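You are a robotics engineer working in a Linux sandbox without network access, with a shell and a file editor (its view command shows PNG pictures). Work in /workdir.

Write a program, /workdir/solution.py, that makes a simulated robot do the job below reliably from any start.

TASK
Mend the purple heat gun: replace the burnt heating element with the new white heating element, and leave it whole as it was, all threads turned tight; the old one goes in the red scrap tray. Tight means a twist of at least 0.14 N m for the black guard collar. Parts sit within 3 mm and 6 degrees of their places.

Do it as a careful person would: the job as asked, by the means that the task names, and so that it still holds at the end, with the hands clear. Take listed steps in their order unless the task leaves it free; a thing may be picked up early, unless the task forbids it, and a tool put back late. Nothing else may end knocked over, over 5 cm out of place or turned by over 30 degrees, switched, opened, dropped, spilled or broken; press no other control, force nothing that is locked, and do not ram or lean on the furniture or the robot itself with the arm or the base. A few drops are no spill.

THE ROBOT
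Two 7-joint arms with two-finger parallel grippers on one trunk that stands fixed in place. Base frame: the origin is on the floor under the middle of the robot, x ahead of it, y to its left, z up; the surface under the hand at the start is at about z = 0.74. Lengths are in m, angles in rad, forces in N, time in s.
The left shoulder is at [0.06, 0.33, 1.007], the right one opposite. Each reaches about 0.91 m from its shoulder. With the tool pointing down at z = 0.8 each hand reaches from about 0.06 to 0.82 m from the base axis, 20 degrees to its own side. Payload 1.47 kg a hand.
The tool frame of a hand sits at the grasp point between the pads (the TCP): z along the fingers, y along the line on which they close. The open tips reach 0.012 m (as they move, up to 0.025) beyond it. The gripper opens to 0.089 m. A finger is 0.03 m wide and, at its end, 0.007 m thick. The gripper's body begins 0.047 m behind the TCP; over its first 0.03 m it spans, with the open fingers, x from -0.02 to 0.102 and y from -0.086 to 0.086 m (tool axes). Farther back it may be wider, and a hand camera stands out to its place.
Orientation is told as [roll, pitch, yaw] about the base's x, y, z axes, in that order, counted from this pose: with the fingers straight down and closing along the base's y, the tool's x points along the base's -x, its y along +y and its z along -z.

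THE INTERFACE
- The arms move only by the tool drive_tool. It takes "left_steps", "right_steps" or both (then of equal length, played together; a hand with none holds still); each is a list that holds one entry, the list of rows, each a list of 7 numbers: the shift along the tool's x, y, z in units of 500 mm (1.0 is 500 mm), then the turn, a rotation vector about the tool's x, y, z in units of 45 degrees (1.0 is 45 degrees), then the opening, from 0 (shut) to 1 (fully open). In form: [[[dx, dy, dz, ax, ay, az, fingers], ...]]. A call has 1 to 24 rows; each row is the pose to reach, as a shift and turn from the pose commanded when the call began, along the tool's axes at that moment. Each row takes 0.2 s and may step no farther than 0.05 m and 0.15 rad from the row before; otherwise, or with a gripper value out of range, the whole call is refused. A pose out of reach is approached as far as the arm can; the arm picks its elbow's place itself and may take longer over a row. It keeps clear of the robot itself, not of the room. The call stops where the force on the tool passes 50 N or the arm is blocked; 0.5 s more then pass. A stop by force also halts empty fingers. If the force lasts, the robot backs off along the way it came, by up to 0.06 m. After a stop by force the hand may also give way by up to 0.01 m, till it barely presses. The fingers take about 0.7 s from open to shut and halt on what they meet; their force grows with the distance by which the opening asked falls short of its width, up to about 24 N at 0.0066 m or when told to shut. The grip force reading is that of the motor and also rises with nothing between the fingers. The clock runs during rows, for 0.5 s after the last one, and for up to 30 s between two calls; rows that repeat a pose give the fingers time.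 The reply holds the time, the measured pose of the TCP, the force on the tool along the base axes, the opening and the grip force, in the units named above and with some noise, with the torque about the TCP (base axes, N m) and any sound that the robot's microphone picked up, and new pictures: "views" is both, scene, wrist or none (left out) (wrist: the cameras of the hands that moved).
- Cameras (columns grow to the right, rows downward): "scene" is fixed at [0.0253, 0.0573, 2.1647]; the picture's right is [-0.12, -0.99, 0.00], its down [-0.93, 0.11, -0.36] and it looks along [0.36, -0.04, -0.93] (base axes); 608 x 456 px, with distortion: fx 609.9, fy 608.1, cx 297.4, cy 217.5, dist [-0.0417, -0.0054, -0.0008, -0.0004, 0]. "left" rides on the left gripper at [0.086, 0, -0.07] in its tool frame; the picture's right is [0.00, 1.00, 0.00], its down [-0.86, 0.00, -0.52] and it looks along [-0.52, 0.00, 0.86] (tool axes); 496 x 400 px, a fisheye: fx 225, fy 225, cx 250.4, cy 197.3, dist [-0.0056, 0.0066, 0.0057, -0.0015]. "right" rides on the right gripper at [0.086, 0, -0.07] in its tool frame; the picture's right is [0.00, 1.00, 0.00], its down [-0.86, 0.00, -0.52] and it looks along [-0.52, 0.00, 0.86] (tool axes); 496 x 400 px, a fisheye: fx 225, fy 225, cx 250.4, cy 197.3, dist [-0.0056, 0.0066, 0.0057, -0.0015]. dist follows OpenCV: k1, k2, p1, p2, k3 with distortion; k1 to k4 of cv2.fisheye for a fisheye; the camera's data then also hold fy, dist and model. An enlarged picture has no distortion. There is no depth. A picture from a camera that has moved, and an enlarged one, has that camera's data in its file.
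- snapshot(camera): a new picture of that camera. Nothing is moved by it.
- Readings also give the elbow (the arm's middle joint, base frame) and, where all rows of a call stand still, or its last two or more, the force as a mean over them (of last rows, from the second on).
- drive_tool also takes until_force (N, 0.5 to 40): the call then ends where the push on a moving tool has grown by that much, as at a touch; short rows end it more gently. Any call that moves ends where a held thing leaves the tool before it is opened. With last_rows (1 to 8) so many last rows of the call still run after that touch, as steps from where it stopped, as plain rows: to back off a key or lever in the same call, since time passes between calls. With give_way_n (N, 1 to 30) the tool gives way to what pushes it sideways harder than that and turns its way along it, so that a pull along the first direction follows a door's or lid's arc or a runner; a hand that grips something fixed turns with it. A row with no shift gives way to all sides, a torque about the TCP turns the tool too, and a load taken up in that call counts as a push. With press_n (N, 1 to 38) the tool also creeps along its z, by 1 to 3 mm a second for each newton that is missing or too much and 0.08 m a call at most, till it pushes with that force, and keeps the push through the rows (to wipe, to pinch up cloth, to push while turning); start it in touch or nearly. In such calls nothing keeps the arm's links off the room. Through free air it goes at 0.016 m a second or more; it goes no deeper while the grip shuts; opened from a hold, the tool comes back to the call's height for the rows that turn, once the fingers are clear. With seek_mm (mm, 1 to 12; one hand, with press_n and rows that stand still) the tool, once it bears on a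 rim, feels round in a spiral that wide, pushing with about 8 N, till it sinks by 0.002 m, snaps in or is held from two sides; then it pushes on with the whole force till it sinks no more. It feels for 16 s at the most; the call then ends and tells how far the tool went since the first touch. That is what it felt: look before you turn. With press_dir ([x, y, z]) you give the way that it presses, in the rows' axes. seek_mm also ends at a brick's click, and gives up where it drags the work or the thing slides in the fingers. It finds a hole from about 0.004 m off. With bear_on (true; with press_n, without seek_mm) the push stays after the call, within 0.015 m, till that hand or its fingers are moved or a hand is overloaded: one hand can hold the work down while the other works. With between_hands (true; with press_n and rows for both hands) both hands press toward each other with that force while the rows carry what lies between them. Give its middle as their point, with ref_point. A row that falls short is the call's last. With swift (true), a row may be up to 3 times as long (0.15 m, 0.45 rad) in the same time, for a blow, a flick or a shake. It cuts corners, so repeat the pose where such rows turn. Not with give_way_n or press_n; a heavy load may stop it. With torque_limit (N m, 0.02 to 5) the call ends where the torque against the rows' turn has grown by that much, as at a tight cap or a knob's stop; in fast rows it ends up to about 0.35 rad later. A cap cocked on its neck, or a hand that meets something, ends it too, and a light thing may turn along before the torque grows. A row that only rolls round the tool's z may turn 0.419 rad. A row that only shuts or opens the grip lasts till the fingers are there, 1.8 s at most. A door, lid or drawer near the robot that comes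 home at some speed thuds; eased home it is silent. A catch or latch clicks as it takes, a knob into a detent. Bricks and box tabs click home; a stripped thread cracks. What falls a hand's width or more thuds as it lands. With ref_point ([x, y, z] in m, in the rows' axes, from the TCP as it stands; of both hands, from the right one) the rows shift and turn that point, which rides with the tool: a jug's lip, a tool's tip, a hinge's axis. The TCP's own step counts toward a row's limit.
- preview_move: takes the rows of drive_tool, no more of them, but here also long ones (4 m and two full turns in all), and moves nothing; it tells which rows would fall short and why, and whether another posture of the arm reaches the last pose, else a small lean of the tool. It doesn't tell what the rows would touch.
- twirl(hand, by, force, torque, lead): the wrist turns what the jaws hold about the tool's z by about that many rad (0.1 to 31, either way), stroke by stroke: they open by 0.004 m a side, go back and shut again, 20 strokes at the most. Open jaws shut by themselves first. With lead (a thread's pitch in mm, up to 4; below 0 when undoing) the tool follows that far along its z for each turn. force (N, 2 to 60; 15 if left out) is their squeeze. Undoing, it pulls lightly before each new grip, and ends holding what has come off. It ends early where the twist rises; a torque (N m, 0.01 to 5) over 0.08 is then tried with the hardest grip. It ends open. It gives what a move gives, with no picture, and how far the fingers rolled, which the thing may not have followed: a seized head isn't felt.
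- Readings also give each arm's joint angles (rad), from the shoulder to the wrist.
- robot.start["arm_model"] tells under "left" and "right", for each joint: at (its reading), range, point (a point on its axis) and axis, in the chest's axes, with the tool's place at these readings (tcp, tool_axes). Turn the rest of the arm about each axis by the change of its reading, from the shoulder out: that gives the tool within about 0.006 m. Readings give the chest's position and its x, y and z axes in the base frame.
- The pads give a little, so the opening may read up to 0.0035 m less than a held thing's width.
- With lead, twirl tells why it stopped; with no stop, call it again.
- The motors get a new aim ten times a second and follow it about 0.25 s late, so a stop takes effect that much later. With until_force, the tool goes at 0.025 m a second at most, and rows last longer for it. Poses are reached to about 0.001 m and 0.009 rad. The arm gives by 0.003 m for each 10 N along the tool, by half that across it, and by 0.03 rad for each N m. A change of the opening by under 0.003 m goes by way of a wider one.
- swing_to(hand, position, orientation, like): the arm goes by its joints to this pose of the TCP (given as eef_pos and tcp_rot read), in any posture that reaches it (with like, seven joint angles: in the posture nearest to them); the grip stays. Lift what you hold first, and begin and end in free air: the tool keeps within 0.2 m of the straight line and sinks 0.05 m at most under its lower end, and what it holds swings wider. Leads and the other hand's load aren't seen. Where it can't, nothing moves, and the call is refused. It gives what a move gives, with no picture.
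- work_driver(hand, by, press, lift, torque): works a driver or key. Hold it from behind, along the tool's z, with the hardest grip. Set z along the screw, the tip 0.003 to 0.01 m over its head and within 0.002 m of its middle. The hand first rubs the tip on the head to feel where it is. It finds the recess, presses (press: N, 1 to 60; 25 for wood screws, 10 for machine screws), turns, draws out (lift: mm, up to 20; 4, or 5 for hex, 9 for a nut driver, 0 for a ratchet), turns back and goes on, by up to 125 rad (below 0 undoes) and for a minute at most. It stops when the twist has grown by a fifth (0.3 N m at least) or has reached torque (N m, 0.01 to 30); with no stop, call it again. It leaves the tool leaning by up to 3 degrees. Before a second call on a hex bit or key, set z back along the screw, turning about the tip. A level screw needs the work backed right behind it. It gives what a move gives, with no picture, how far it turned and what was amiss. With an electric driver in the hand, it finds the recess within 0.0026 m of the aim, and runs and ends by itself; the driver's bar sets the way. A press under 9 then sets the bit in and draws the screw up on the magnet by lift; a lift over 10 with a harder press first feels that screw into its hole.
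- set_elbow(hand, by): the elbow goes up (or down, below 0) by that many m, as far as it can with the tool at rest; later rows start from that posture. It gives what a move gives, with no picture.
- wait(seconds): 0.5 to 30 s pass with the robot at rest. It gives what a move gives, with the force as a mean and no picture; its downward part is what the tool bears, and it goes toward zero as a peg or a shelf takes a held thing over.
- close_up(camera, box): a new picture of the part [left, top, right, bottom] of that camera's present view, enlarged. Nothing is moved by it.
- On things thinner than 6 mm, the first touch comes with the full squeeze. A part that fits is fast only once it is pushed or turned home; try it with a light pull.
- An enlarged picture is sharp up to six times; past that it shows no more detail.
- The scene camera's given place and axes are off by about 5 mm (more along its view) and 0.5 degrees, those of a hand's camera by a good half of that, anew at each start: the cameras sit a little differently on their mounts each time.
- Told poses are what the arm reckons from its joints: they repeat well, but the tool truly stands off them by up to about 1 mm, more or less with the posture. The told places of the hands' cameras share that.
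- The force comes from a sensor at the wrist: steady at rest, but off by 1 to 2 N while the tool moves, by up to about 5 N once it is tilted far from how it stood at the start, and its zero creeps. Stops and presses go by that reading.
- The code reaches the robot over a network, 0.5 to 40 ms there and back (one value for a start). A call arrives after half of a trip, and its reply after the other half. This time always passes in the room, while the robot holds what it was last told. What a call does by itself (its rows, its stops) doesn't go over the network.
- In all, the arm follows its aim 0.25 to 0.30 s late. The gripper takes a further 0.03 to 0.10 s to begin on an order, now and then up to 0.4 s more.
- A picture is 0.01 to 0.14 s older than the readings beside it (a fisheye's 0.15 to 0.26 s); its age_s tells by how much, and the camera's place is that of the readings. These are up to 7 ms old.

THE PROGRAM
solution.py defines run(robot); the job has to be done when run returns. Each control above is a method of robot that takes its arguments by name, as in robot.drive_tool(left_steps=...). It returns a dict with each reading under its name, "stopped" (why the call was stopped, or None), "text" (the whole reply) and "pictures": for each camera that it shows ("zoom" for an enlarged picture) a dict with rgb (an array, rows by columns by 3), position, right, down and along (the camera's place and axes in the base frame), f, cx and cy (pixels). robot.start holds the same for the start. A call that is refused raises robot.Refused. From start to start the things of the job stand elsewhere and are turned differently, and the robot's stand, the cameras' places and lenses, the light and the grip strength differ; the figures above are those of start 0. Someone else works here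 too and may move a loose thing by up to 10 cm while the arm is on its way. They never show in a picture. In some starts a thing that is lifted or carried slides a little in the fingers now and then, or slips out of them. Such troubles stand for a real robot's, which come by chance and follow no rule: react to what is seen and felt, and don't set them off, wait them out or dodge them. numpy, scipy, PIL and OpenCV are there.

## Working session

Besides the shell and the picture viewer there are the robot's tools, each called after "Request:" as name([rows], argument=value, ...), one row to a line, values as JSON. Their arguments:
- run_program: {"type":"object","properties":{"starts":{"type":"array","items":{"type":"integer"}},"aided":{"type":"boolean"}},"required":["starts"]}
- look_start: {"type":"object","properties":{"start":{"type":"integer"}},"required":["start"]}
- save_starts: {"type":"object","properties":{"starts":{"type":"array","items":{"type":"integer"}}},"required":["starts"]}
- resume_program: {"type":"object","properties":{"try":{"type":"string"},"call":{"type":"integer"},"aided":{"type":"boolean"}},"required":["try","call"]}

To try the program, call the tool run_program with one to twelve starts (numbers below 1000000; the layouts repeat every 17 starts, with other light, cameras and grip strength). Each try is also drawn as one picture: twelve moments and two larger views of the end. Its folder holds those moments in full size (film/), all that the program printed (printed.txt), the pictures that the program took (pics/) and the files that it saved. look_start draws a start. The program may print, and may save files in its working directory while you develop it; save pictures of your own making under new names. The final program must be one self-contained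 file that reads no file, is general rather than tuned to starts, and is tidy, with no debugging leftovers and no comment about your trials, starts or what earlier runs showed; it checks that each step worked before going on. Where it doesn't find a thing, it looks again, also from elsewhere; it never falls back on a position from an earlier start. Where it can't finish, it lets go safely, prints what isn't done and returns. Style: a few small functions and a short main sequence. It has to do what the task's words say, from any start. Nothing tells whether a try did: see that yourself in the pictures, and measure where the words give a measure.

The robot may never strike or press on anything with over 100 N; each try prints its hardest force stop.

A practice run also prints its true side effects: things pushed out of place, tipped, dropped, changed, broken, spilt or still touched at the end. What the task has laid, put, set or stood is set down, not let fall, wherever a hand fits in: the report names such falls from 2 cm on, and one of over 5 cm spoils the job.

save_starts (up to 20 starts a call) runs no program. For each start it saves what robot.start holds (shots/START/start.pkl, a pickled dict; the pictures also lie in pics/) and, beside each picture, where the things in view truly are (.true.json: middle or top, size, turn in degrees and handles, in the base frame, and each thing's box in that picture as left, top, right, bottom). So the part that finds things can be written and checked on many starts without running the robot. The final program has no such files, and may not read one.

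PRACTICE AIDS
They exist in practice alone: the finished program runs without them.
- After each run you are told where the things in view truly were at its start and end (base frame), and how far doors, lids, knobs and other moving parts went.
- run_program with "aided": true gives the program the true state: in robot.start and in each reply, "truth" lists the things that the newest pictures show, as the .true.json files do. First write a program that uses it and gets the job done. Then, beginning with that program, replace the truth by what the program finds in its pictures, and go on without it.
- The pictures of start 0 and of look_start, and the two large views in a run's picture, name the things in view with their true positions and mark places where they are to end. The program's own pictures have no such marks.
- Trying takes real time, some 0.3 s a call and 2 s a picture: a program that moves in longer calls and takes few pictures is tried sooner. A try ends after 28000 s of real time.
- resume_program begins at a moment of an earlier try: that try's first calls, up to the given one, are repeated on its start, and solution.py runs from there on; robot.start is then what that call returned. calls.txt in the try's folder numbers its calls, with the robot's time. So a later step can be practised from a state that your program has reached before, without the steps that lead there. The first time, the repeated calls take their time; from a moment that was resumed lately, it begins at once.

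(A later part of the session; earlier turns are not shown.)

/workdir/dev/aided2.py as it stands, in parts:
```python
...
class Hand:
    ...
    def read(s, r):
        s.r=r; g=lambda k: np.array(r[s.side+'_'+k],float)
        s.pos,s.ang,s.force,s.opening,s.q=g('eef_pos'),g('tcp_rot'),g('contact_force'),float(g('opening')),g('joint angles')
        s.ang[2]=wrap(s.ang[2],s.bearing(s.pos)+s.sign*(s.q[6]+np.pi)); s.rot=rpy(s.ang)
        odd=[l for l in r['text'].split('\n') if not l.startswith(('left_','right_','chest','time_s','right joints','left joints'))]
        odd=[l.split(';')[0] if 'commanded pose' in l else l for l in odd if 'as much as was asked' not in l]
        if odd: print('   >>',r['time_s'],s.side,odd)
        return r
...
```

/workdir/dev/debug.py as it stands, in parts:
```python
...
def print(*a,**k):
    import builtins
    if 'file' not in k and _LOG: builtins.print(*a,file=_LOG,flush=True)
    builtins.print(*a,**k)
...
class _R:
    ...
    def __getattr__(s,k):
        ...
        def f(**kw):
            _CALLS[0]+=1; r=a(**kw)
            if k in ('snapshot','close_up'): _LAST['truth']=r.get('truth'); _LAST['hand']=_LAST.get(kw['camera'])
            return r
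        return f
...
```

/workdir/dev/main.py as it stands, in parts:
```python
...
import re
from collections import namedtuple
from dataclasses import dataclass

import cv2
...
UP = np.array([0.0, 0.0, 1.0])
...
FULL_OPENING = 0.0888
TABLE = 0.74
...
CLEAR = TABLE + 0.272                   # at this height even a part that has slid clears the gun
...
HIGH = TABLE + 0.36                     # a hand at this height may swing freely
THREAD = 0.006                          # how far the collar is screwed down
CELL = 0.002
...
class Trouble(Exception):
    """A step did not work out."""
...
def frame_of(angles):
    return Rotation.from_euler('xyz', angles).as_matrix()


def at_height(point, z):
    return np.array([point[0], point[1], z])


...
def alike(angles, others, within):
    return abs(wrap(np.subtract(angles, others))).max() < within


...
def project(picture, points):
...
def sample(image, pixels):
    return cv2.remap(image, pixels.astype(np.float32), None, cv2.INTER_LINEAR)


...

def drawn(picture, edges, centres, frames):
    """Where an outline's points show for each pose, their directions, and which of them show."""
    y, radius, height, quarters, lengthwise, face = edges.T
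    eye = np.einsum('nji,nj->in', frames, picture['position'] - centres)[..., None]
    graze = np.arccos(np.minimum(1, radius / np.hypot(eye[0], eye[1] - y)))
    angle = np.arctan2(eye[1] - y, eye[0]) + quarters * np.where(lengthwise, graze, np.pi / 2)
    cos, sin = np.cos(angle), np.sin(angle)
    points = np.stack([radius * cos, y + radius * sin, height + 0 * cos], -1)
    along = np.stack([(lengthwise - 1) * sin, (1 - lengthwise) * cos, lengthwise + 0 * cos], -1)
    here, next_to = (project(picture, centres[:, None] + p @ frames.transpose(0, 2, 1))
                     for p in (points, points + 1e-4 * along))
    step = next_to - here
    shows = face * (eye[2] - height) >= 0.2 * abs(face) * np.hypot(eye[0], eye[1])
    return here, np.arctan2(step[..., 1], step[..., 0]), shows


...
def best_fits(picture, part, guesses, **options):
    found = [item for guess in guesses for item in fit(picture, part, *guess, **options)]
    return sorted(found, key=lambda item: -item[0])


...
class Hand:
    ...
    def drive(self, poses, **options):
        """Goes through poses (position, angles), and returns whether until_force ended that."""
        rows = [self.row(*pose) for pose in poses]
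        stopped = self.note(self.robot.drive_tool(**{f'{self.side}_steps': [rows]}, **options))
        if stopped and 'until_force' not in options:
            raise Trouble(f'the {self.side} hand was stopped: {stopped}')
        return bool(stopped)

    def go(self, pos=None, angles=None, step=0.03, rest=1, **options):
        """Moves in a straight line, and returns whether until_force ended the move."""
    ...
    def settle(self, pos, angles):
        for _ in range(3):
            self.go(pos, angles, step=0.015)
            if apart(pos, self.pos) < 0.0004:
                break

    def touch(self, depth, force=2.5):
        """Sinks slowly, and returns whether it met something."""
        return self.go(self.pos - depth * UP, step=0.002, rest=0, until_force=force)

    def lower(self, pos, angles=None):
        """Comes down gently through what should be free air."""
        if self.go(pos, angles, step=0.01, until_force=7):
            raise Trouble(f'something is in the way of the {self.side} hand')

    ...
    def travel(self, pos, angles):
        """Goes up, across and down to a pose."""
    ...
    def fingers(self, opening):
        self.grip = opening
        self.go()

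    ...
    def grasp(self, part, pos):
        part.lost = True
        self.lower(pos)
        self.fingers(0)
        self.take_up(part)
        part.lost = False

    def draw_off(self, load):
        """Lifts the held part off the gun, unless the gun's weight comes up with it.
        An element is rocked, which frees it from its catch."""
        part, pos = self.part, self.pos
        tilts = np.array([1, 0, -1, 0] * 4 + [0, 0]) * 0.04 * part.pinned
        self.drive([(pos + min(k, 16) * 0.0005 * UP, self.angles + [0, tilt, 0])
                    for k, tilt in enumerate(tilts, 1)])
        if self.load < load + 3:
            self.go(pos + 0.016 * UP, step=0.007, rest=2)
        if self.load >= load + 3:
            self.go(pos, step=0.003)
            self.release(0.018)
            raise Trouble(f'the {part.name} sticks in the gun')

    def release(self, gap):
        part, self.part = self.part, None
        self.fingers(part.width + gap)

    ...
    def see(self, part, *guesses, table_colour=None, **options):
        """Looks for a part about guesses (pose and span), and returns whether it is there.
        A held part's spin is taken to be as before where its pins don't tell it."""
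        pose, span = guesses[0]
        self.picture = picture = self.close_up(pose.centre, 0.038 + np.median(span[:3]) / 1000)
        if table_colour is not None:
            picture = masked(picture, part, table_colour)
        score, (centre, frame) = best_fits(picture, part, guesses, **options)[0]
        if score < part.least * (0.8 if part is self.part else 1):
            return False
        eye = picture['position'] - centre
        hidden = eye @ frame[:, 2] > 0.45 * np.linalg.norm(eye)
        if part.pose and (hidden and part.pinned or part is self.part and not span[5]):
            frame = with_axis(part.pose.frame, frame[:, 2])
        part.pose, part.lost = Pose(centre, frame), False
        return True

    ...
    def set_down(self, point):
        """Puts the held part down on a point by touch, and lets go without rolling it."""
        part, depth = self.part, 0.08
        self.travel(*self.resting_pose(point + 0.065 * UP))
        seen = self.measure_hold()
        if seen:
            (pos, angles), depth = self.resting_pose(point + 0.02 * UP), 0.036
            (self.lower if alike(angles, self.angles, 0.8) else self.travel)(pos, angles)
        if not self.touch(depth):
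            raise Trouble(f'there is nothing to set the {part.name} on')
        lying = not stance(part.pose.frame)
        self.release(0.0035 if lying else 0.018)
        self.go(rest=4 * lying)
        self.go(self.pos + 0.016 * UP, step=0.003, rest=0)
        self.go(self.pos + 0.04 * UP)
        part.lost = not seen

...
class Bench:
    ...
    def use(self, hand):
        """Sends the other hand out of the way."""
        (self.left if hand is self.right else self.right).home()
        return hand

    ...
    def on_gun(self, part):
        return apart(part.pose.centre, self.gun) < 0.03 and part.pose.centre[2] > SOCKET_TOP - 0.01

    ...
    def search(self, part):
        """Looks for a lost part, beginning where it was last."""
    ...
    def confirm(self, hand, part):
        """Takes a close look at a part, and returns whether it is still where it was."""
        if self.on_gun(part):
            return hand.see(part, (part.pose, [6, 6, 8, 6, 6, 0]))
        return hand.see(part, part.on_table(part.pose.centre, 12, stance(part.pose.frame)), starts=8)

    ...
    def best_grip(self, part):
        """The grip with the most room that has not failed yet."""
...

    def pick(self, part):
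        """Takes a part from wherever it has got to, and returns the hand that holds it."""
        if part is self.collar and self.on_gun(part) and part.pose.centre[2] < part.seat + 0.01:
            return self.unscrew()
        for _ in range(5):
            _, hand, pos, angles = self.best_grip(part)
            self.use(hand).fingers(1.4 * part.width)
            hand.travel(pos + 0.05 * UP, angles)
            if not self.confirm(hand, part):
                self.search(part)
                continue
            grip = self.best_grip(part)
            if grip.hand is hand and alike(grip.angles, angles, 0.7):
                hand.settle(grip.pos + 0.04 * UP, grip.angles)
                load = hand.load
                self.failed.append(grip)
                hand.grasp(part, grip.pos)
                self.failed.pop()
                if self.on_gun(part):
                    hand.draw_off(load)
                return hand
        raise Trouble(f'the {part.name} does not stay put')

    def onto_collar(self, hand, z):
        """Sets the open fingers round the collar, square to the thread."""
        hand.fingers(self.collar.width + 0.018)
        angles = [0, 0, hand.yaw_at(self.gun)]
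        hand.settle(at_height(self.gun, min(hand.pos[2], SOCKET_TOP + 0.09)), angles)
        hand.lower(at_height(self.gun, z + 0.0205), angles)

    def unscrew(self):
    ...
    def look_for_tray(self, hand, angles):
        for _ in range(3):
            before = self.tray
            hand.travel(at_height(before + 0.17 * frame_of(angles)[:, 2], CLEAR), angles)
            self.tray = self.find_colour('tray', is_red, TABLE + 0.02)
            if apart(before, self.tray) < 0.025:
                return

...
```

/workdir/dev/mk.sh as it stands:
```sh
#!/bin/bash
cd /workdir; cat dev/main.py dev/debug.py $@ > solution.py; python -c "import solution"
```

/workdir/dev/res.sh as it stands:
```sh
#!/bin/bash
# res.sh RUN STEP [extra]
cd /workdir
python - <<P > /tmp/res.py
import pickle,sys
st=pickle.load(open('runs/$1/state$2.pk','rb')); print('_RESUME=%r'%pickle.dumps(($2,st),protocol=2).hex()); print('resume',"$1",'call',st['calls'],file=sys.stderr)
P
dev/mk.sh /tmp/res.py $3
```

```bash
cd /workdir && python - <<'P'
s=open('dev/main.py').read()
def rep(a,b):
    global s
    assert s.count(a)==1,(s.count(a),a)
    s=s.replace(a,b)
rep('''    def draw_off(self, load):
        """Lifts the held part off the gun, unless the gun's weight comes up with it.
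        An element is rocked, which frees it from its catch."""
        part, pos = self.part, self.pos
        tilts = np.array([1, 0, -1, 0] * 4 + [0, 0]) * 0.04 * part.pinned
        self.drive([(pos + min(k, 16) * 0.0005 * UP, self.angles + [0, tilt, 0])
                    for k, tilt in enumerate(tilts, 1)])
        if self.load < load + 3:
            self.go(pos + 0.016 * UP, step=0.007, rest=2)
        if self.load >= load + 3:
            self.go(pos, step=0.003)
            self.release(0.018)
            raise Trouble(f'the {part.name} sticks in the gun')
''','''    def draw_off(self, load):
        """Lifts the held part off the gun, and checks by the load that it has come free."""
        part, pos = self.part, self.pos
        self.go(pos + 0.016 * UP, step=0.004, rest=2)
        if self.load > load + 3:
            self.go(pos, step=0.003)
            self.release(0.018)
            raise Trouble(f'the {part.name} sticks in the gun')
''')
rep('''        if not self.touch(depth):
            raise Trouble(f'there is nothing to set the {part.name} on')
''','''        ground = self.pos[2] - 0.02
        if not self.touch(depth) or seen and self.pos[2] > ground + 0.01:
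            raise Trouble(f'the {part.name} finds no level ground')
''')
a=s.index('    def pick(self, part):'); b=s.index('    def onto_collar(self, hand, z):')
s=s[:a]+'''    def close_in(self, part):
        """Looks at a part from just above, grips it if it still lies so, and tells if it did."""
        _, hand, pos, angles = self.best_grip(part)
        hand.fingers(1.4 * part.width)
        hand.travel(pos + 0.05 * UP, angles)
        part.lost = not self.confirm(hand, part)
        grip = self.best_grip(part)
        if part.lost or grip.hand is not hand or not alike(grip.angles, angles, 0.7):
            return False
        hand.settle(grip.pos + 0.04 * UP, grip.angles)
        load = hand.load
        self.failed.append(grip)
        hand.grasp(part, grip.pos)
        self.failed.pop()
        if self.on_gun(part):
            hand.draw_off(load)
        return True

    def pick(self, part):
        """Takes a part from wherever it has got to, and returns the hand that holds it."""
        if part is self.collar and self.on_gun(part) and part.pose.centre[2] < part.seat + 0.01:
            return self.unscrew()
        for _ in range(5):
            hand = self.best_grip(part).hand
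            with self.gun_held() if part.pinned and self.on_gun(part) else self.alone(hand):
                taken = self.close_in(part)
            if taken:
                return self.use(hand)
            if part.lost:
                self.search(part)
        raise Trouble(f'the {part.name} does not stay put')

    @contextmanager
    def gun_held(self):
        """The left hand holds the gun down by its barrel, as the socket's catch could lift it."""
        hand, angles = self.use(self.left), [0, -0.9, -np.pi / 2]
        back = frame_of(angles)[:, 2]
        pos = at_height(self.gun, TABLE + 0.08) + 0.017 * back
        hand.fingers(FULL_OPENING)
        hand.travel(pos + 0.06 * back, angles)
        try:
            hand.lower(pos, angles)
            hand.fingers(0)
            if abs(hand.opening - BARREL) > 0.008:
                raise Trouble('the gun is not between the fingers')
            yield
        finally:
            hand.fingers(FULL_OPENING)
            hand.go(pos + 0.16 * back, step=0.015)

'''+s[b:]
rep("with self.gun_held() if part.pinned and self.on_gun(part) else self.alone(hand):\n                taken = self.close_in(part)\n            if taken:\n                return self.use(hand)\n",
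    "with self.gun_held() if part.pinned and self.on_gun(part) else nullcontext():\n                taken = self.close_in(part)\n            if taken:\n                return self.use(hand)\n")
rep("            hand = self.best_grip(part).hand\n            with","            hand = self.use(self.best_grip(part).hand)\n            with")
rep("from collections import namedtuple\n","from collections import namedtuple\nfrom contextlib import contextmanager, nullcontext\n")
rep("THREAD = 0.006 ","BARREL = 0.061                          # the width of the gun's body\nTHREAD = 0.006 ")
rep('''            hand.travel(at_height(before + 0.17 * frame_of(angles)[:, 2], CLEAR), angles)
''','''            beside = before + 0.17 * frame_of(angles)[:, 2] - [0.14, 0, 0]
            hand.travel(at_height(beside, CLEAR), angles)
''')
rep('''def drawn(picture, edges, centres, frames):''','''def has_shade(picture, part, centre, table_colour):
    """Whether a solid part's middle is about as bright in the picture as it should be."""
    spots = centre + np.mgrid[-5:6, -5:6, :1][..., 0].transpose(1, 2, 0) / 1000
    shade = np.median(sample(picture['rgb'], project(picture, spots)) / table_colour)
    return part.shades[0] < shade < part.shades[1]


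def drawn(picture, edges, centres, frames):''')
rep('''        score, (centre, frame) = best_fits(picture, part, guesses, **options)[0]
        if score < part.least * (0.8 if part is self.part else 1):
            return False
''','''        held, fits = part is self.part, best_fits(picture, part, guesses, **options)
        score, (centre, frame) = max(fits, key=lambda found: found[0] + 0.12 * (
            held and np.linalg.norm(found[1].centre - part.pose.centre) < 0.004))
        if score < part.least * (0.9 if held else 1):
            return False
        if 'mask' in picture and part.pinned and not has_shade(picture, part, centre, table_colour):
            return False
''')
rep("hidden and part.pinned or part is self.part and not span[5]","hidden and part.pinned or held and not span[5]")
open('dev/main.py','w').write(s)
d=open('dev/debug.py').read()
d=d.replace("_CALLS[0]+=1; r=a(**kw)","_CALLS[0]+=1\n            if _CALLS[0]>620: print('CAP'); raise SystemExit\n            r=a(**kw)")
open('dev/debug.py','w').write(d)
P
cd dev; cat > h2.py <<'P'
from off import *
for f in sorted(glob.glob('/workdir/runs/02[1267]*/*_white.pkl')+glob.glob('/workdir/runs/02[1267]*/*_burnt.pkl')):
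    p=load(f); w=p.get('who','')
    if not (w.startswith('spy') and p['kw'].get('mesh')!=5 or w.startswith('confirm<scrap')): continue
    col=np.percentile(p['rgb'],80,axis=(0,1)); s,(c,fr)=p['out'][0]
    if s<0.55: continue
    spots = c + np.mgrid[-5:6, -5:6, :1][..., 0].transpose(1, 2, 0) / 1000
    sh=np.median(sample(p['rgb'], project(p, spots)) / col)
    near=[t['name'][:5] for t in p['truth'] if 'centre' in t and np.linalg.norm(c-t['centre'])<0.008]
    print(f[14:-4],w[:12],'%.2f shade %.2f'%(s,sh),near,round(fr[2,2],1))
P
python h2.py | awk '{print}' | sort -k5 -n | awk 'NR<=30 || NR%4==0'
```

```text
027_start23/004_burnt confirm<scra 1.26 shade 0.37 [] 1.0
027_start23/005_burnt confirm<scra 1.23 shade 0.37 [] 1.0
027_start23/006_burnt confirm<scra 1.22 shade 0.37 [] 1.0
027_start23/007_burnt confirm<scra 1.24 shade 0.37 [] 1.0
027_start23/008_burnt confirm<scra 1.23 shade 0.37 [] 1.0
027_start23/001_burnt confirm<scra 1.26 shade 0.38 [] 1.0
027_start23/002_burnt confirm<scra 1.23 shade 0.38 [] 1.0
027_start23/003_burnt confirm<scra 1.25 shade 0.38 [] 1.0
026_start12/035_burnt spy<search<r 0.57 shade 0.44 [] -0.1
026_start12/126_burnt spy<search<p 0.74 shade 0.48 [] -1.0
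026_start12/132_burnt spy<search<p 0.74 shade 0.48 [] -1.0
026_start12/138_burnt spy<search<p 0.78 shade 0.48 [] -1.0
026_start12/114_burnt spy<search<r 0.73 shade 0.49 [] -1.0
026_start12/120_burnt spy<search<p 0.77 shade 0.49 [] -1.0
026_start12/144_burnt spy<search<p 0.75 shade 0.49 [] -1.0
026_start12/034_burnt spy<search<r 0.60 shade 0.56 [] -1.0
026_start12/064_burnt spy<search<r 0.72 shade 0.66 [] -1.0
026_start10/025_burnt confirm<scra 1.45 shade 0.75 ['burnt'] 0.0
026_start35/096_white spy<search<p 1.39 shade 0.78 ['white'] 0.0
026_start8/036_burnt confirm<scra 1.20 shade 0.79 ['burnt'] 0.0
026_start8/092_white spy<search<p 1.59 shade 0.85 ['white'] 0.0
021_start26/037_white spy<search<p 0.86 shade 0.86 ['white'] -0.0
026_start14/047_white spy<search<p 1.39 shade 0.87 ['white'] 0.0
026_start33/026_burnt confirm<scra 1.04 shade 0.87 ['burnt'] 0.0
026_start12/083_burnt spy<search<p 1.30 shade 0.88 ['white'] 0.0
026_start14/239_white spy<search<p 1.15 shade 0.88 ['white'] 0.0
026_start14/044_burnt confirm<scra 1.12 shade 0.89 ['burnt'] 0.0
026_start14/137_white spy<search<p 1.15 shade 0.89 ['white'] 0.0
026_start14/143_white spy<search<p 1.36 shade 0.89 ['white'] 0.0
026_start14/155_white spy<search<p 1.38 shade 0.89 ['white'] 0.0
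026_start14/119_white spy<search<p 1.03 shade 0.90 ['white'] 0.0
026_start14/254_white spy<search<p 1.15 shade 0.90 ['white'] 0.0
026_start14/095_white spy<search<p 1.51 shade 0.91 ['white'] 0.0
026_start14/215_white spy<search<p 0.83 shade 0.91 ['white'] 0.0
026_start14/113_white spy<search<p 1.20 shade 0.92 ['white'] 0.0
026_start14/101_white spy<search<p 1.23 shade 0.93 ['white'] 0.0
026_start14/266_white spy<search<p 1.37 shade 0.93 ['white'] 0.0
022_start38/021_white spy<search<l 1.10 shade 0.94 ['white'] -0.0
026_start14/176_white spy<search<p 1.19 shade 0.94 ['white'] 0.0
026_start14/260_white spy<search<p 1.03 shade 0.94 ['white'] 0.0
026_start15/028_burnt confirm<scra 1.37 shade 0.96 ['burnt'] 0.0
026_start10/012_white spy<search<l 1.29 shade 0.97 ['white'] -0.0
026_start8/060_white spy<search<r 1.41 shade 0.98 ['white'] 0.0
026_start12/102_burnt spy<search<p 0.94 shade 1.01 ['white'] -0.0
022_start39/033_burnt confirm<scra 1.21 shade 1.02 ['burnt'] 0.0
026_start15/015_white spy<search<l 1.21 shade 1.03 ['white'] 0.0
022_start23/018_white spy<search<p 1.24 shade 1.04 ['white'] 0.0
026_start33/029_white spy<search<p 1.51 shade 1.04 ['white'] 0.0
021_start26/034_white spy<search<p 1.38 shade 1.06 ['white'] -0.0
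022_start23/015_white spy<search<l 1.28 shade 1.07 ['white'] -0.0
026_start23/015_white spy<search<l 1.30 shade 1.07 ['white'] -0.0
022_start33/013_white spy<search<l 1.09 shade 1.09 ['white'] 0.0
022_start34/012_white spy<search<l 1.10 shade 1.14 ['white'] -0.0
```

```bash
cd /workdir && python - <<'P'
s=open('dev/main.py').read()
def rep(a,b):
    global s
    assert s.count(a)==1,(s.count(a),a)
    s=s.replace(a,b)
rep('''    """Whether a solid part's middle is about as bright in the picture as it should be."""''','''    """Whether an element shows white if it is the new one, and dark if it is the burnt one."""''')
rep("    return part.shades[0] < shade < part.shades[1]\n","    return (shade > 0.62) == (part.shades[1] > 1)\n")
open('dev/main.py','w').write(s)
P
python dev/off.py 3 500 runs/026_start12/126_burnt.pkl runs/026_start12/064_burnt.pkl runs/026_start12/034_burnt.pkl runs/026_start12/029_burnt.pkl runs/026_start33/031_white.pkl runs/026_start33/024_burnt.pkl; dev/mk.sh
```

```text
(no output)
```

View /workdir/dev/m0.png

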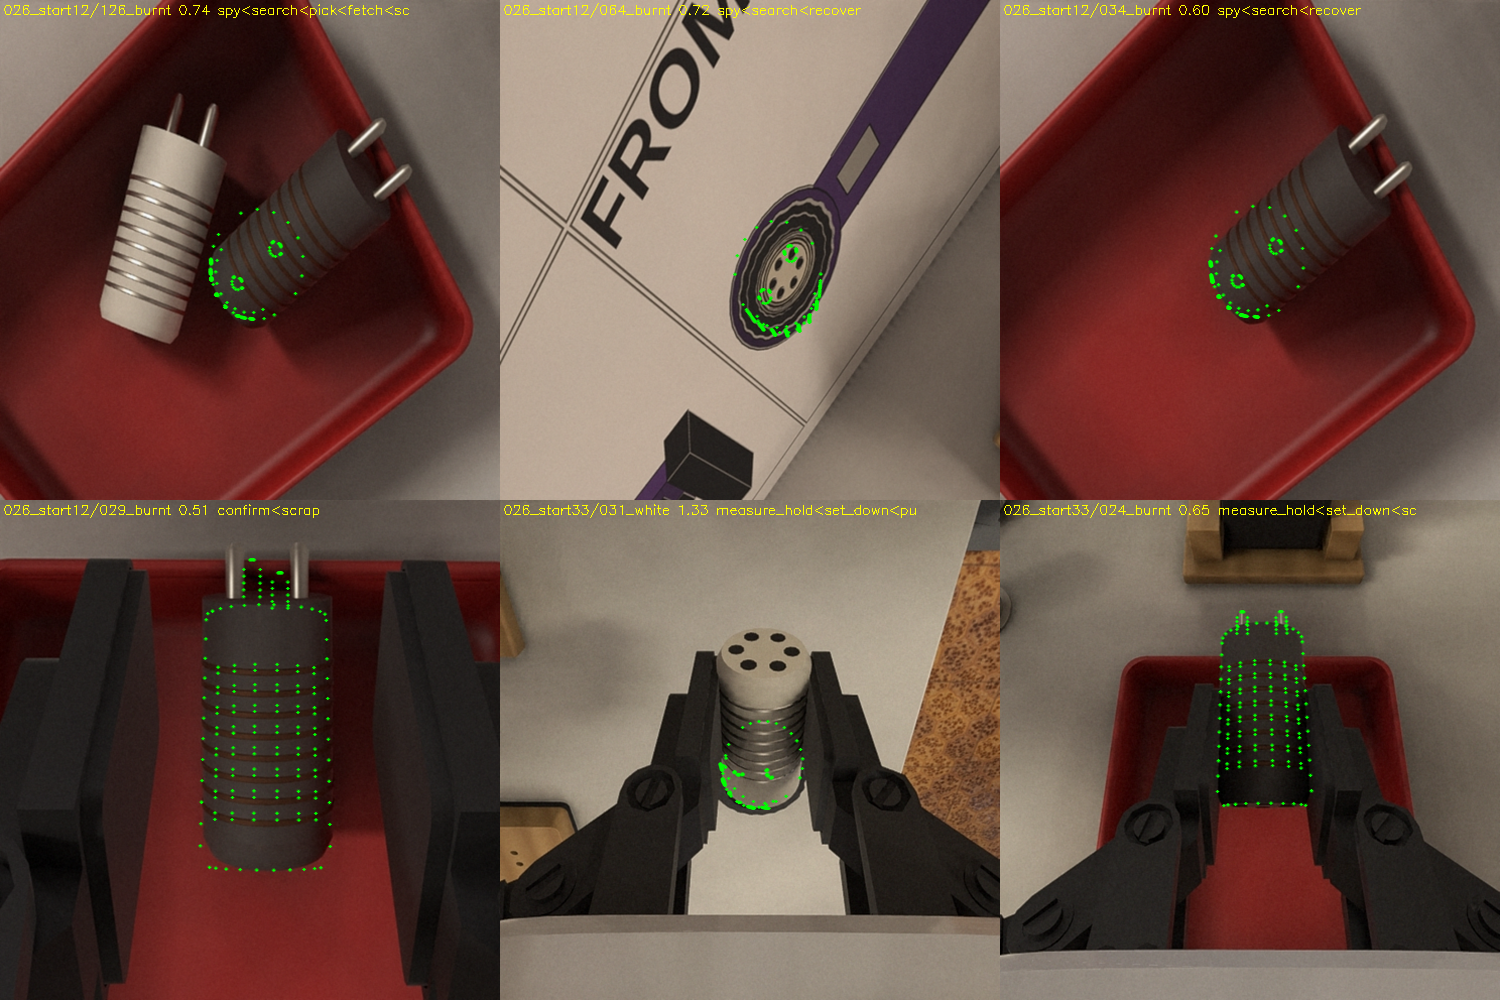

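```bash
cd /workdir && cat > dev/x_stop.py <<'P'

def plug_in(bench, part):
    raise SystemExit
P
dev/res.sh 026_start23 4 dev/x_stop.py
```

```text
resume 026_start23 call 134
```

Request:
resume_program(try="026_start23", call=134, aided=true)

```text
start 23: the program ran to its end; ended at 408 s after 48 calls; force stops 0; side effects: none; picture: runs/028_start23/film.png
truly, at the start (base frame, m): steel nozzle tube middle [0.545, -0.03, 0.899], turned -90.0 degrees; white heating element middle [0.552, 0.113, 0.753], turned 106.0 degrees; black guard collar middle [0.545, -0.03, 0.87], turned -90.0 degrees; burnt heating element middle [0.545, -0.03, 0.89], turned -90.0 degrees; red scrap tray top [0.535, -0.325, 0.744], turned -90.0 degrees; purple heat gun middle [0.545, -0.087, 0.81], turned -90.0 degrees; spares block middle [0.535, 0.18, 0.749], turned -90.0 degrees
truly, at the end (base frame, m): steel nozzle tube middle [0.375, 0.031, 0.773], turned -98.0 degrees; white heating element middle [0.376, -0.061, 0.77], turned 169.0 degrees; black guard collar middle [0.376, 0.182, 0.755], turned -99.0 degrees; burnt heating element middle [0.535, -0.321, 0.757], turned 180.0 degrees; red scrap tray top [0.535, -0.325, 0.744], turned -90.0 degrees; red scrap tray middle [0.535, -0.325, 0.757], turned -90.0 degrees; black tool battery middle [0.755, -0.45, 0.766], turned -76.0 degrees
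```

```bash
cd /workdir; cat runs/028_start23/log.txt | cut -c1-200; ls runs/028_start23/film
```

```text
== step 4 put the burnt element in the tray call 138 t 314.1
   travel l [0.545 0.029 0.868] [ 0.   -0.9  -1.57] 15s [ 0.4  0.4 -0.1  2.   1.3  0.9  0.9] gun_held<pick<fetch<scrap
   travel r [ 0.535 -0.031  0.965] [ 0.   -0.61  0.  ] 6s [ 0.1  0.1  0.6  2.2 -0.8  0.5 -1.9] close_in<pick<fetch<scrap
001 t347 r burnt  1.22 [0.5448, -0.0318, 0.8898] d[-0.3 -0.7  0.3] [-0.1 -0.6  0. ] err [-0.2 -0.8  0.8] tilt 0 yaw -90.0 | 1s confirm<close_in<pick<fetch<scrap
   >> 352.0 right ['heard: snap'] drive<fingers<grasp<close_in<pick<fetch<scrap
   grasp r burnt element [0.5349, -0.0318, 0.9157] [-0.01 -0.61  0.01] open 0.0261 load 0.5 room -0.0232 clutter 0
   >> 354.0 right ['heard: pop'] drive<draw_off<close_in<pick<fetch<scrap
   travel r [ 0.395 -0.463  1.012] [ 0.    0.97 -1.57] 21s [-0.5  0.1 -0.3  2.   0.6  1.8 -2.5] look_for_tray<scrap
   patch is_red 0.0 None
   patch is_red 0.0187 [ 0.535 -0.323  0.76 ]
   travel r [ 0.536 -0.349  0.832] [ 0.    0.97 -1.57] 10s [-0.4  0.5 -0.   1.9  0.9  1.3 -2.5] set_down<scrap
002 t385 r burnt  0.96 [0.5356, -0.326, 0.8152] d[ 0.7 -1.7  8.1] [-0.6 -2.9 -0. ] err [ 0.6 -1.  -0.8] tilt 85 yaw 179.0 | 2s measure_hold<set_down<scrap
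003 t385 r burnt  1.15 [0.5357, -0.3264, 0.8161] d[ 0.1 -0.5  0.8] [  0.   -1.4 -11.2] err [ 0.7 -1.4  0.1] tilt 85 yaw 179.0 | 1s measure_hold<set_down<scrap
   touch True r [0.5351, -0.3475, 0.7697] open 0.0257 set_down<scrap
004 t400 r burnt  1.34 [0.5351, -0.3228, 0.7572] d[-0.1 -0.1  2.2] [ 90.3   0.4 -12.4] err [ 0.1 -1.8  0.2] tilt 90 yaw 180.0 | 3s confirm<scrap
   travel r [ 0.395 -0.463  1.012] [ 0.    0.97 -1.57] 8s [-0.7  0.1 -0.2  2.   0.6  1.8 -2.5] look_for_tray<scrap
   patch is_red 0.0 None
   patch is_red 0.0164 [ 0.535 -0.323  0.76 ]
== step 5 plug in the white element call 182 t 407.5
00_309s.png
01_326s.png
02_326s.png
03_344s.png
04_344s.png
05_362s.png
06_362s.png
07_385s.png
08_385s.png
09_406s.png
10_406s.png
11_408s.png
```

View /workdir/runs/028_start23/film.png

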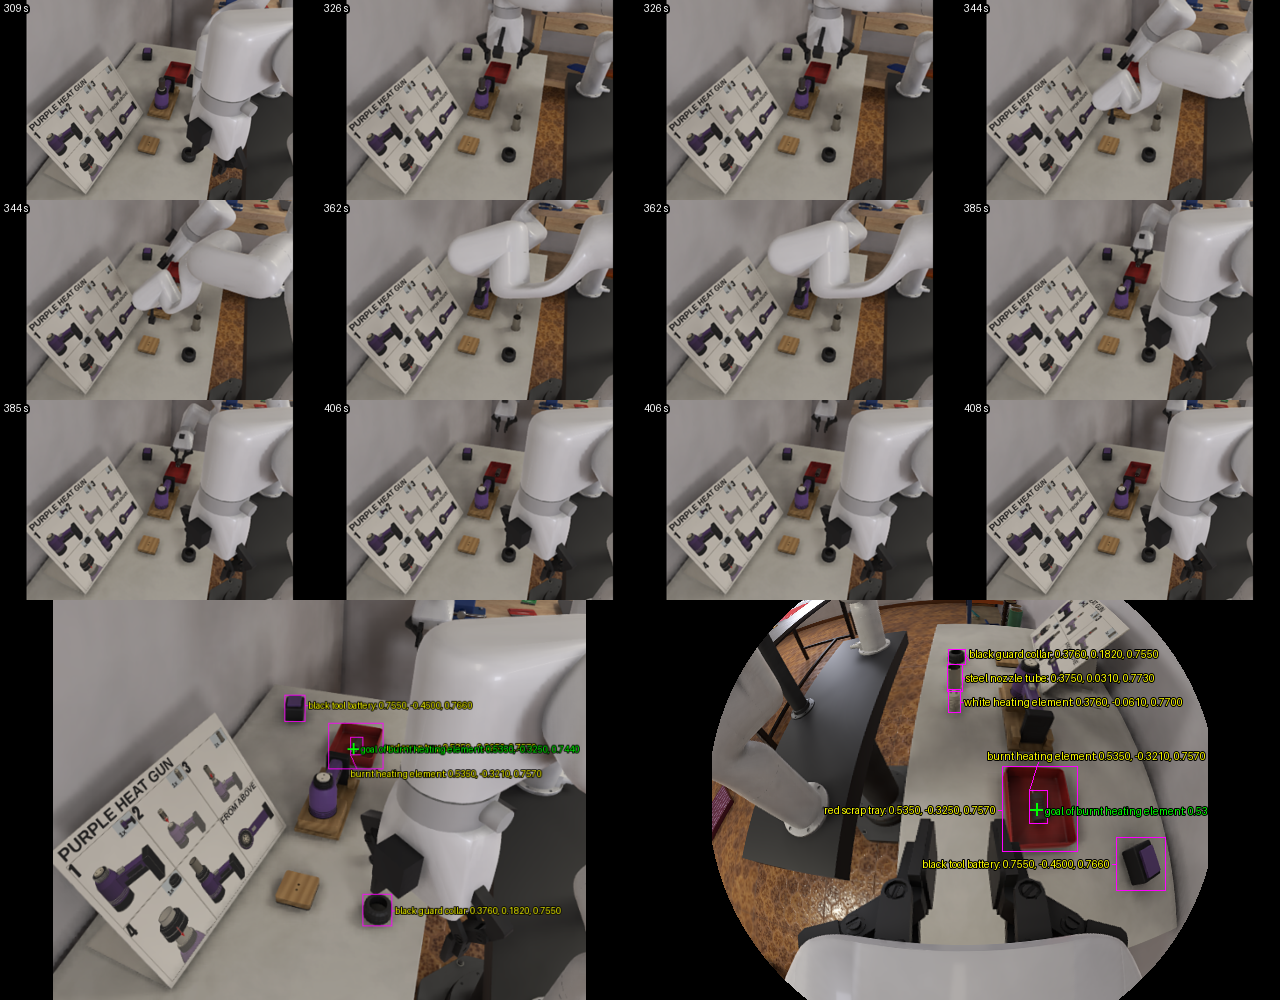

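```bash
cd /workdir && cp dev/main.py dev/main_v6.py && dev/mk.sh
```

```text
(no output)
```

Request:
run_program(starts=[33,35,8,14], aided=true)

```text
start 33: the program ran to its end; ended at 673 s after 300 calls; force stops 0; side effects: none; picture: runs/029_start33/film.png
truly, at the start (base frame, m): steel nozzle tube middle [0.645, -0.03, 0.899], turned -90.0 degrees; white heating element middle [0.592, 0.27, 0.753], turned -44.0 degrees; black guard collar middle [0.645, -0.03, 0.87], turned -90.0 degrees; burnt heating element middle [0.645, -0.03, 0.89], turned -90.0 degrees; red scrap tray top [0.635, -0.325, 0.744], turned -90.0 degrees; purple heat gun middle [0.645, -0.087, 0.81], turned -90.0 degrees
truly, at the end (base frame, m): steel nozzle tube middle [0.646, -0.031, 0.899], turned -107.0 degrees; white heating element middle [0.646, -0.031, 0.89], turned 89.0 degrees; black guard collar middle [0.646, -0.031, 0.87], turned -108.0 degrees; burnt heating element middle [0.637, -0.321, 0.757], turned 180.0 degrees; red scrap tray top [0.635, -0.325, 0.744], turned -90.0 degrees

start 35: the program ran to its end; ended at 678 s after 291 calls; force stops 0; side effects: none; picture: runs/029_start35/film.png
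truly, at the start (base frame, m): steel nozzle tube middle [0.545, 0.02, 0.899], turned -90.0 degrees; white heating element middle [0.429, -0.053, 0.753], turned -174.0 degrees; black guard collar middle [0.545, 0.02, 0.87], turned -90.0 degrees; burnt heating element middle [0.545, 0.02, 0.89], turned -90.0 degrees; red scrap tray top [0.535, -0.275, 0.744], turned -90.0 degrees; purple heat gun middle [0.545, -0.036, 0.81], turned -90.0 degrees; spares block middle [0.535, 0.23, 0.749], turned -90.0 degrees; red scrap tray middle [0.535, -0.275, 0.757], turned -90.0 degrees
truly, at the end (base frame, m): steel nozzle tube middle [0.544, 0.02, 0.899], turned -71.0 degrees; white heating element middle [0.545, 0.02, 0.89], turned 90.0 degrees; black guard collar middle [0.545, 0.02, 0.87], turned 83.0 degrees; burnt heating element middle [0.536, -0.269, 0.757], turned -176.0 degrees; red scrap tray top [0.535, -0.275, 0.744], turned -90.0 degrees; red scrap tray middle [0.535, -0.275, 0.757], turned -90.0 degrees

start 8: the program ran to its end; ended at 932 s after 441 calls; force stops 0; side effects: none; picture: runs/029_start8/film.png
truly, at the start (base frame, m): steel nozzle tube middle [0.595, 0.02, 0.899], turned -90.0 degrees; white heating element middle [0.449, 0.008, 0.753], turned 141.0 degrees; black guard collar middle [0.595, 0.02, 0.87], turned -90.0 degrees; burnt heating element middle [0.595, 0.02, 0.89], turned -90.0 degrees; red scrap tray top [0.585, -0.275, 0.744], turned -90.0 degrees; purple heat gun middle [0.595, -0.037, 0.81], turned -90.0 degrees; red scrap tray middle [0.585, -0.275, 0.757], turned -90.0 degrees; spares block middle [0.585, 0.23, 0.749], turned -90.0 degrees
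truly, at the end (base frame, m): steel nozzle tube middle [0.595, 0.02, 0.899], turned -24.0 degrees; white heating element middle [0.595, 0.02, 0.89], turned 91.0 degrees; black guard collar middle [0.595, 0.02, 0.87], turned 91.0 degrees; burnt heating element middle [0.584, -0.269, 0.757], turned -180.0 degrees; red scrap tray top [0.585, -0.275, 0.744], turned -90.0 degrees
TROUBLE ('the tube slipped out of the fingers',) lose<drive<travel<set_down<put_aside<take_off call 124
Trouble: the tube slipped out of the fingers
TROUBLE ('the collar is not between the fingers',) lose<take_up<grasp<close_in<pick<fetch<put_on<refit_ call 315
Trouble: the collar is not between the fingers

start 14: the program ran to its end; ended at 836 s after 399 calls; force stops 0; side effects: none; picture: runs/029_start14/film.png
truly, at the start (base frame, m): steel nozzle tube middle [0.595, 0.12, 0.899], turned -90.0 degrees; white heating element middle [0.423, 0.183, 0.753], turned -102.0 degrees; black guard collar middle [0.595, 0.12, 0.87], turned -90.0 degrees; burnt heating element middle [0.595, 0.12, 0.89], turned -90.0 degrees; red scrap tray top [0.585, -0.175, 0.744], turned -90.0 degrees; purple heat gun middle [0.595, 0.063, 0.81], turned -90.0 degrees; spares block middle [0.585, 0.33, 0.749], turned -90.0 degrees; red scrap tray middle [0.585, -0.175, 0.757], turned -90.0 degrees
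truly, at the end (base frame, m): steel nozzle tube middle [0.595, 0.119, 0.899], turned -62.0 degrees; white heating element middle [0.595, 0.119, 0.89], turned 91.0 degrees; black guard collar middle [0.595, 0.119, 0.87], turned 85.0 degrees; burnt heating element middle [0.586, -0.17, 0.757], turned -180.0 degrees; red scrap tray top [0.585, -0.175, 0.744], turned -90.0 degrees; spares block middle [0.585, 0.33, 0.749], turned -90.0 degrees
TROUBLE ('the element has come loose',) refit_tube call 249
Trouble: the element has come loose
```

```bash
cd /workdir; sed -n '/== step 3/,/== step 4/p' runs/029_start8/log.txt | cut -c1-200; sed -n '/== step 7/,$p' runs/029_start8/log.txt | cut -c1-200
```

```text
== step 3 take off the tube call 111 t 251.9
   travel l [0.595 0.02  0.966] [0.   0.   0.08] 5s [ 0.5  0.5 -0.   1.3  0.   1.3 -2.6] close_in<pick<take_off
022 t258 l tube 1.75 [0.5934, 0.0206, 0.8996] d[-1.7  0.5  0.2] [0.1 0.7 0. ] err [-0.6  0.6  0.6] tilt 0 yaw -89.0 | 1s confirm<close_in<pick<take_off
   grasp l tube [0.5934, 0.0206, 0.9166] [0.   0.01 0.07] open 0.0328 load -0.1 room -0.0218 clutter 0
   >> 273.3 left ['heard: thud', 'stopped in row 6 (left hand): the held thing left the tool'] drive<travel<set_down<put_aside<take_off
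TROUBLE ('the tube slipped out of the fingers',) lose<drive<travel<set_down<put_aside<take_off call 124
   travel l [0.425 0.061 0.855] [ 0.  -0.   0.2] 6s [ 0.6 -0.1  0.   2.  -0.   1.2 -2.3] set_down<put_aside<take_off
Trouble: the tube slipped out of the fingers
   travel l [0.425 0.061 1.025] [ 0.    0.   -0.04] 1s [ 0.6 -0.1  0.   2.   0.   1.3 -2.5] search<recover
023 t274 l tube 0.95 [0.4154, 0.195, 0.771] d[ -9.7 134.1  -4. ] [-0.  0.  0.] err [ -81.6 -235.    12. ] tilt 94 yaw 165.0 | 4s spy<search<recover
024 t274 l tube 0.89 [0.3015, 0.0228, 0.7546] d[  0.1   0.3 -20.4] [-163.7   88.8  -16.3] err [-195.5 -407.2   -4.4] tilt 94 yaw 165.0 | 3s spy<search<recover
025 t274 l tube 0.90 [0.3015, 0.069, 0.7622] d[  0.2  -0.3 -12.8] [-161.   89.  -19.] err [-195.5 -361.     3.2] tilt 94 yaw 165.0 | 3s spy<search<recover
   travel l [0.435 0.12  1.025] [0.   0.   0.09] 13s [ 0.6 -0.2 -0.   2.  -0.   1.3 -2.5] search<recover
026 t287 l tube 0.89 [0.5558, 0.2231, 0.7622] d[120.7 103.1 -12.8] [-85.   -3.1 -89.7] err [  58.8 -206.9    3.2] tilt 94 yaw 165.0 | 4s spy<search<recover
027 t287 l tube 0.68 [0.5561, 0.2233, 0.7619] d[  0.3   0.2 -13.1] [-89.6   0.1 -90. ] err [  59.1 -206.7    2.9] tilt 94 yaw 165.0 | 3s spy<search<recover
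028 t287 l tube 0.65 [0.3039, 0.1226, 0.7564] d[  0.    1.4 -18.6] [  2.9 -87.5   2.9] err [-193.1 -307.4   -2.6] tilt 94 yaw 165.0 | 3s spy<search<recover
   travel l [0.635 0.127 1.025] [0.   0.   0.26] 14s [ 0.4  0.5 -0.1  1.2  0.1  1.4 -2.6] search<recover
029 t300 l tube 1.02 [0.7158, 0.1321, 0.7544] d[ 60.7  12.1 -20.6] [88.   2.1 90.1] err [ 218.8 -297.9   -4.6] tilt 94 yaw 165.0 | 5s spy<search<recover
030 t300 l tube 0.86 [0.7138, 0.1415, 0.7543] d[ -2.    9.4 -20.7] [88.9  3.6 90.1] err [ 216.8 -288.5   -4.7] tilt 94 yaw 165.0 | 4s spy<search<recover
031 t300 l tube 0.88 [0.7418, 0.1679, 0.7587] d[-17.6  16.5 -16.3] [91.   6.9 89.9] err [ 244.8 -262.1   -0.3] tilt 94 yaw 165.0 | 4s spy<search<recover
   travel l [0.435 0.36  1.025] [0.   0.   0.68] 14s [ 0.3 -0.4 -0.3  2.2 -0.1  1.3 -2.4] search<recover
032 t315 l tube 1.49 [0.4946, 0.4305, 0.7587] d[ 59.4  70.5 -16.3] [94.  -7.9 90.5] err [-2.4  0.5 -0.3] tilt 94 yaw 165.0 | 4s spy<search<recover
033 t315 l tube 1.60 [0.4956, 0.4304, 0.7573] d[  1.   -0.  -17.7] [94.1 -7.9 90.6] err [-1.4  0.4 -1.7] tilt 94 yaw 165.0 | 4s spy<search<recover
== step 3 take off the tube call 139 t 314.8
== step 4 put the burnt element in the tray call 139 t 314.8
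== step 7 screw the collar on tight call 302 t 656.4
   travel l [0.595 0.021 0.977] [0.   0.   0.08] 2s [ 0.3  0.5  0.3  1.3 -0.2  1.3 -2.4] over_gun<sight<put_on<refit_collar
057 t659 l tube 1.60 [0.5952, 0.0212, 0.8988] d[ 0.3  0.1 -0.2] [-0.  0.  0.] err [ 0.2  1.2 -0.2] tilt 0 yaw -20.0 | 1s sight<put_on<refit_collar
   travel l [0.425 0.21  0.825] [0.   0.   0.28] 13s [ 0.1 -0.   0.2  2.5  0.   0.6 -2.6] close_in<pick<fetch<put_on<refit_collar
058 t673 l collar 1.27 [0.425, 0.2095, 0.7559] d[-0.4 -0.1 -1.1] [-0.  0.  0.] err [ 0.  -0.5  0.9] tilt 0 yaw 91.0 | 1s confirm<close_in<pick<fetch<put_on<refit_collar
TROUBLE ('the collar is not between the fingers',) lose<take_up<grasp<close_in<pick<fetch<put_on<refit_ call 315
   grasp l collar [0.425, 0.2095, 0.7759] [ 0.   -0.    0.28] open 0.0 load -0.0 room 0.0200 clutter 0
Trouble: the collar is not between the fingers
   travel l [0.425 0.21  1.025] [0.   0.   0.28] 1s [ 0.1 -0.3  0.2  2.2  0.1  1.3 -2.6] search<recover
059 t687 l collar 1.28 [0.4027, 0.1319, 0.7559] d[-22.3 -77.7  -1.1] [-0.  0.  0.] err [-1.3 -0.1  0.9] tilt 0 yaw 91.0 | 4s spy<search<recover
060 t687 l collar 1.16 [0.4028, 0.1321, 0.7545] d[ 0.2  0.2 -2.5] [-0.  0.  0.] err [-1.2  0.1 -0.5] tilt 0 yaw 91.0 | 4s spy<search<recover
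== step 7 screw the collar on tight call 321 t 687.3
   travel l [0.595 0.021 0.977] [0.   0.   0.08] 12s [ 0.3  0.5  0.3  1.3 -0.2  1.3 -2.5] over_gun<sight<put_on<refit_collar
061 t700 l tube 1.59 [0.5951, 0.0208, 0.8993] d[-0.2 -0.3  0.3] [-0.  0.  0.] err [0.1 0.8 0.3] tilt 0 yaw -20.0 | 1s sight<put_on<refit_collar
   travel l [0.403 0.132 0.824] [0.   0.   0.08] 13s [ 0.2 -0.   0.3  2.5 -0.   0.6 -2.5] close_in<pick<fetch<put_on<refit_collar
062 t714 l collar 1.30 [0.4037, 0.1319, 0.756] d[ 0.8 -0.2 -1. ] [-0.  0.  0.] err [-0.3 -0.1  1. ] tilt 0 yaw 91.0 | 1s confirm<close_in<pick<fetch<put_on<refit_collar
   grasp l collar [0.4037, 0.1319, 0.776] [-0.    0.    0.08] open 0.052 load 0.1 room 0.0200 clutter 171
   travel l [0.595 0.021 1.012] [0.   0.   0.08] 6s [ 0.3  0.5  0.3  1.2 -0.2  1.4 -2.4] over_gun<put_on<refit_collar
063 t728 l collar 1.21 [0.5945, 0.0197, 0.9926] d[ 0.1 -0.  13.5] [ 0.3  0.7 -0. ] err [-0.5  0.7  0.6] tilt 1 yaw 91.0 | 2s measure_hold<insert<put_on<refit_collar
064 t728 l collar 1.13 [0.5948, 0.02, 0.9931] d[0.4 0.3 0.5] [-0.  -0.2 -0. ] err [-0.2 -0.   1.1] tilt 1 yaw 91.0 | 1s measure_hold<insert<put_on<refit_collar
   aim [0.5944, 0.0207, 0.8958] [-0.006 -0.008  0.075]
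   touch True l [0.5943, 0.02, 0.955] open 0.052 sink<insert<put_on<refit_collar
   touch True l [0.5963, 0.0203, 0.9552] open 0.052 sink<insert<put_on<refit_collar
   touch True l [0.5951, 0.022, 0.9551] open 0.052 sink<insert<put_on<refit_collar
   touch True l [0.5941, 0.0211, 0.9548] open 0.052 sink<insert<put_on<refit_collar
   touch True l [0.5938, 0.0206, 0.955] open 0.052 sink<insert<put_on<refit_collar
   touch True l [0.594, 0.0193, 0.955] open 0.052 sink<insert<put_on<refit_collar
   touch True l [0.5954, 0.0197, 0.9553] open 0.052 sink<insert<put_on<refit_collar
065 t811 l collar 1.19 [0.5959, 0.0204, 0.9475] d[-0.5 -0.3 13.2] [-0.4  0.2 -0. ] err [-0.1  0.4  0.5] tilt 0 yaw 91.0 | 1s measure_hold<insert<put_on<refit_collar
066 t811 l collar 1.11 [0.5959, 0.0206, 0.9473] d[ 0.1  0.1 -0.2] [0.1 0.  0. ] err [-0.1  0.6  0.3] tilt 0 yaw 91.0 | 1s measure_hold<insert<put_on<refit_collar
   aim [0.5947, 0.0207, 0.8968] [-0.    -0.011  0.075]
   touch True l [0.5951, 0.0208, 0.9024] open 0.052 sink<insert<put_on<refit_collar
   touch True l [0.5958, 0.0201, 0.9019] open 0.052 sink<insert<put_on<refit_collar
   touch True l [0.5955, 0.0214, 0.9021] open 0.052 sink<insert<put_on<refit_collar
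   touch True l [0.5945, 0.0211, 0.8972] open 0.052 sink<insert<put_on<refit_collar
   >> 915.0 left ['fingers rolled: 12.147', 'strokes: 6', 'stopped: the twist at the wrist rose to the torque asked for'] twirl<refit_collar
   travel l [0.595 0.021 0.977] [0.   0.   0.08] 8s [ 0.2  0.6  0.5  1.3 -0.3  1.3 -2.4] over_gun<sight<refit_collar
067 t924 l tube 1.56 [0.5955, 0.0202, 0.8987] d[ 0.4 -0.6 -0.3] [-0.  0.  0.] err [ 0.5  0.2 -0.3] tilt 0 yaw -24.0 | 1s sight<refit_collar
068 t924 l collar 0.85 [0.5948, 0.021, 0.8709] d[-0.6  0.8  0.9] [-0.  0.  0.] err [-0.2  1.   0.9] tilt 0 yaw 91.0 | 1s refit_collar
```

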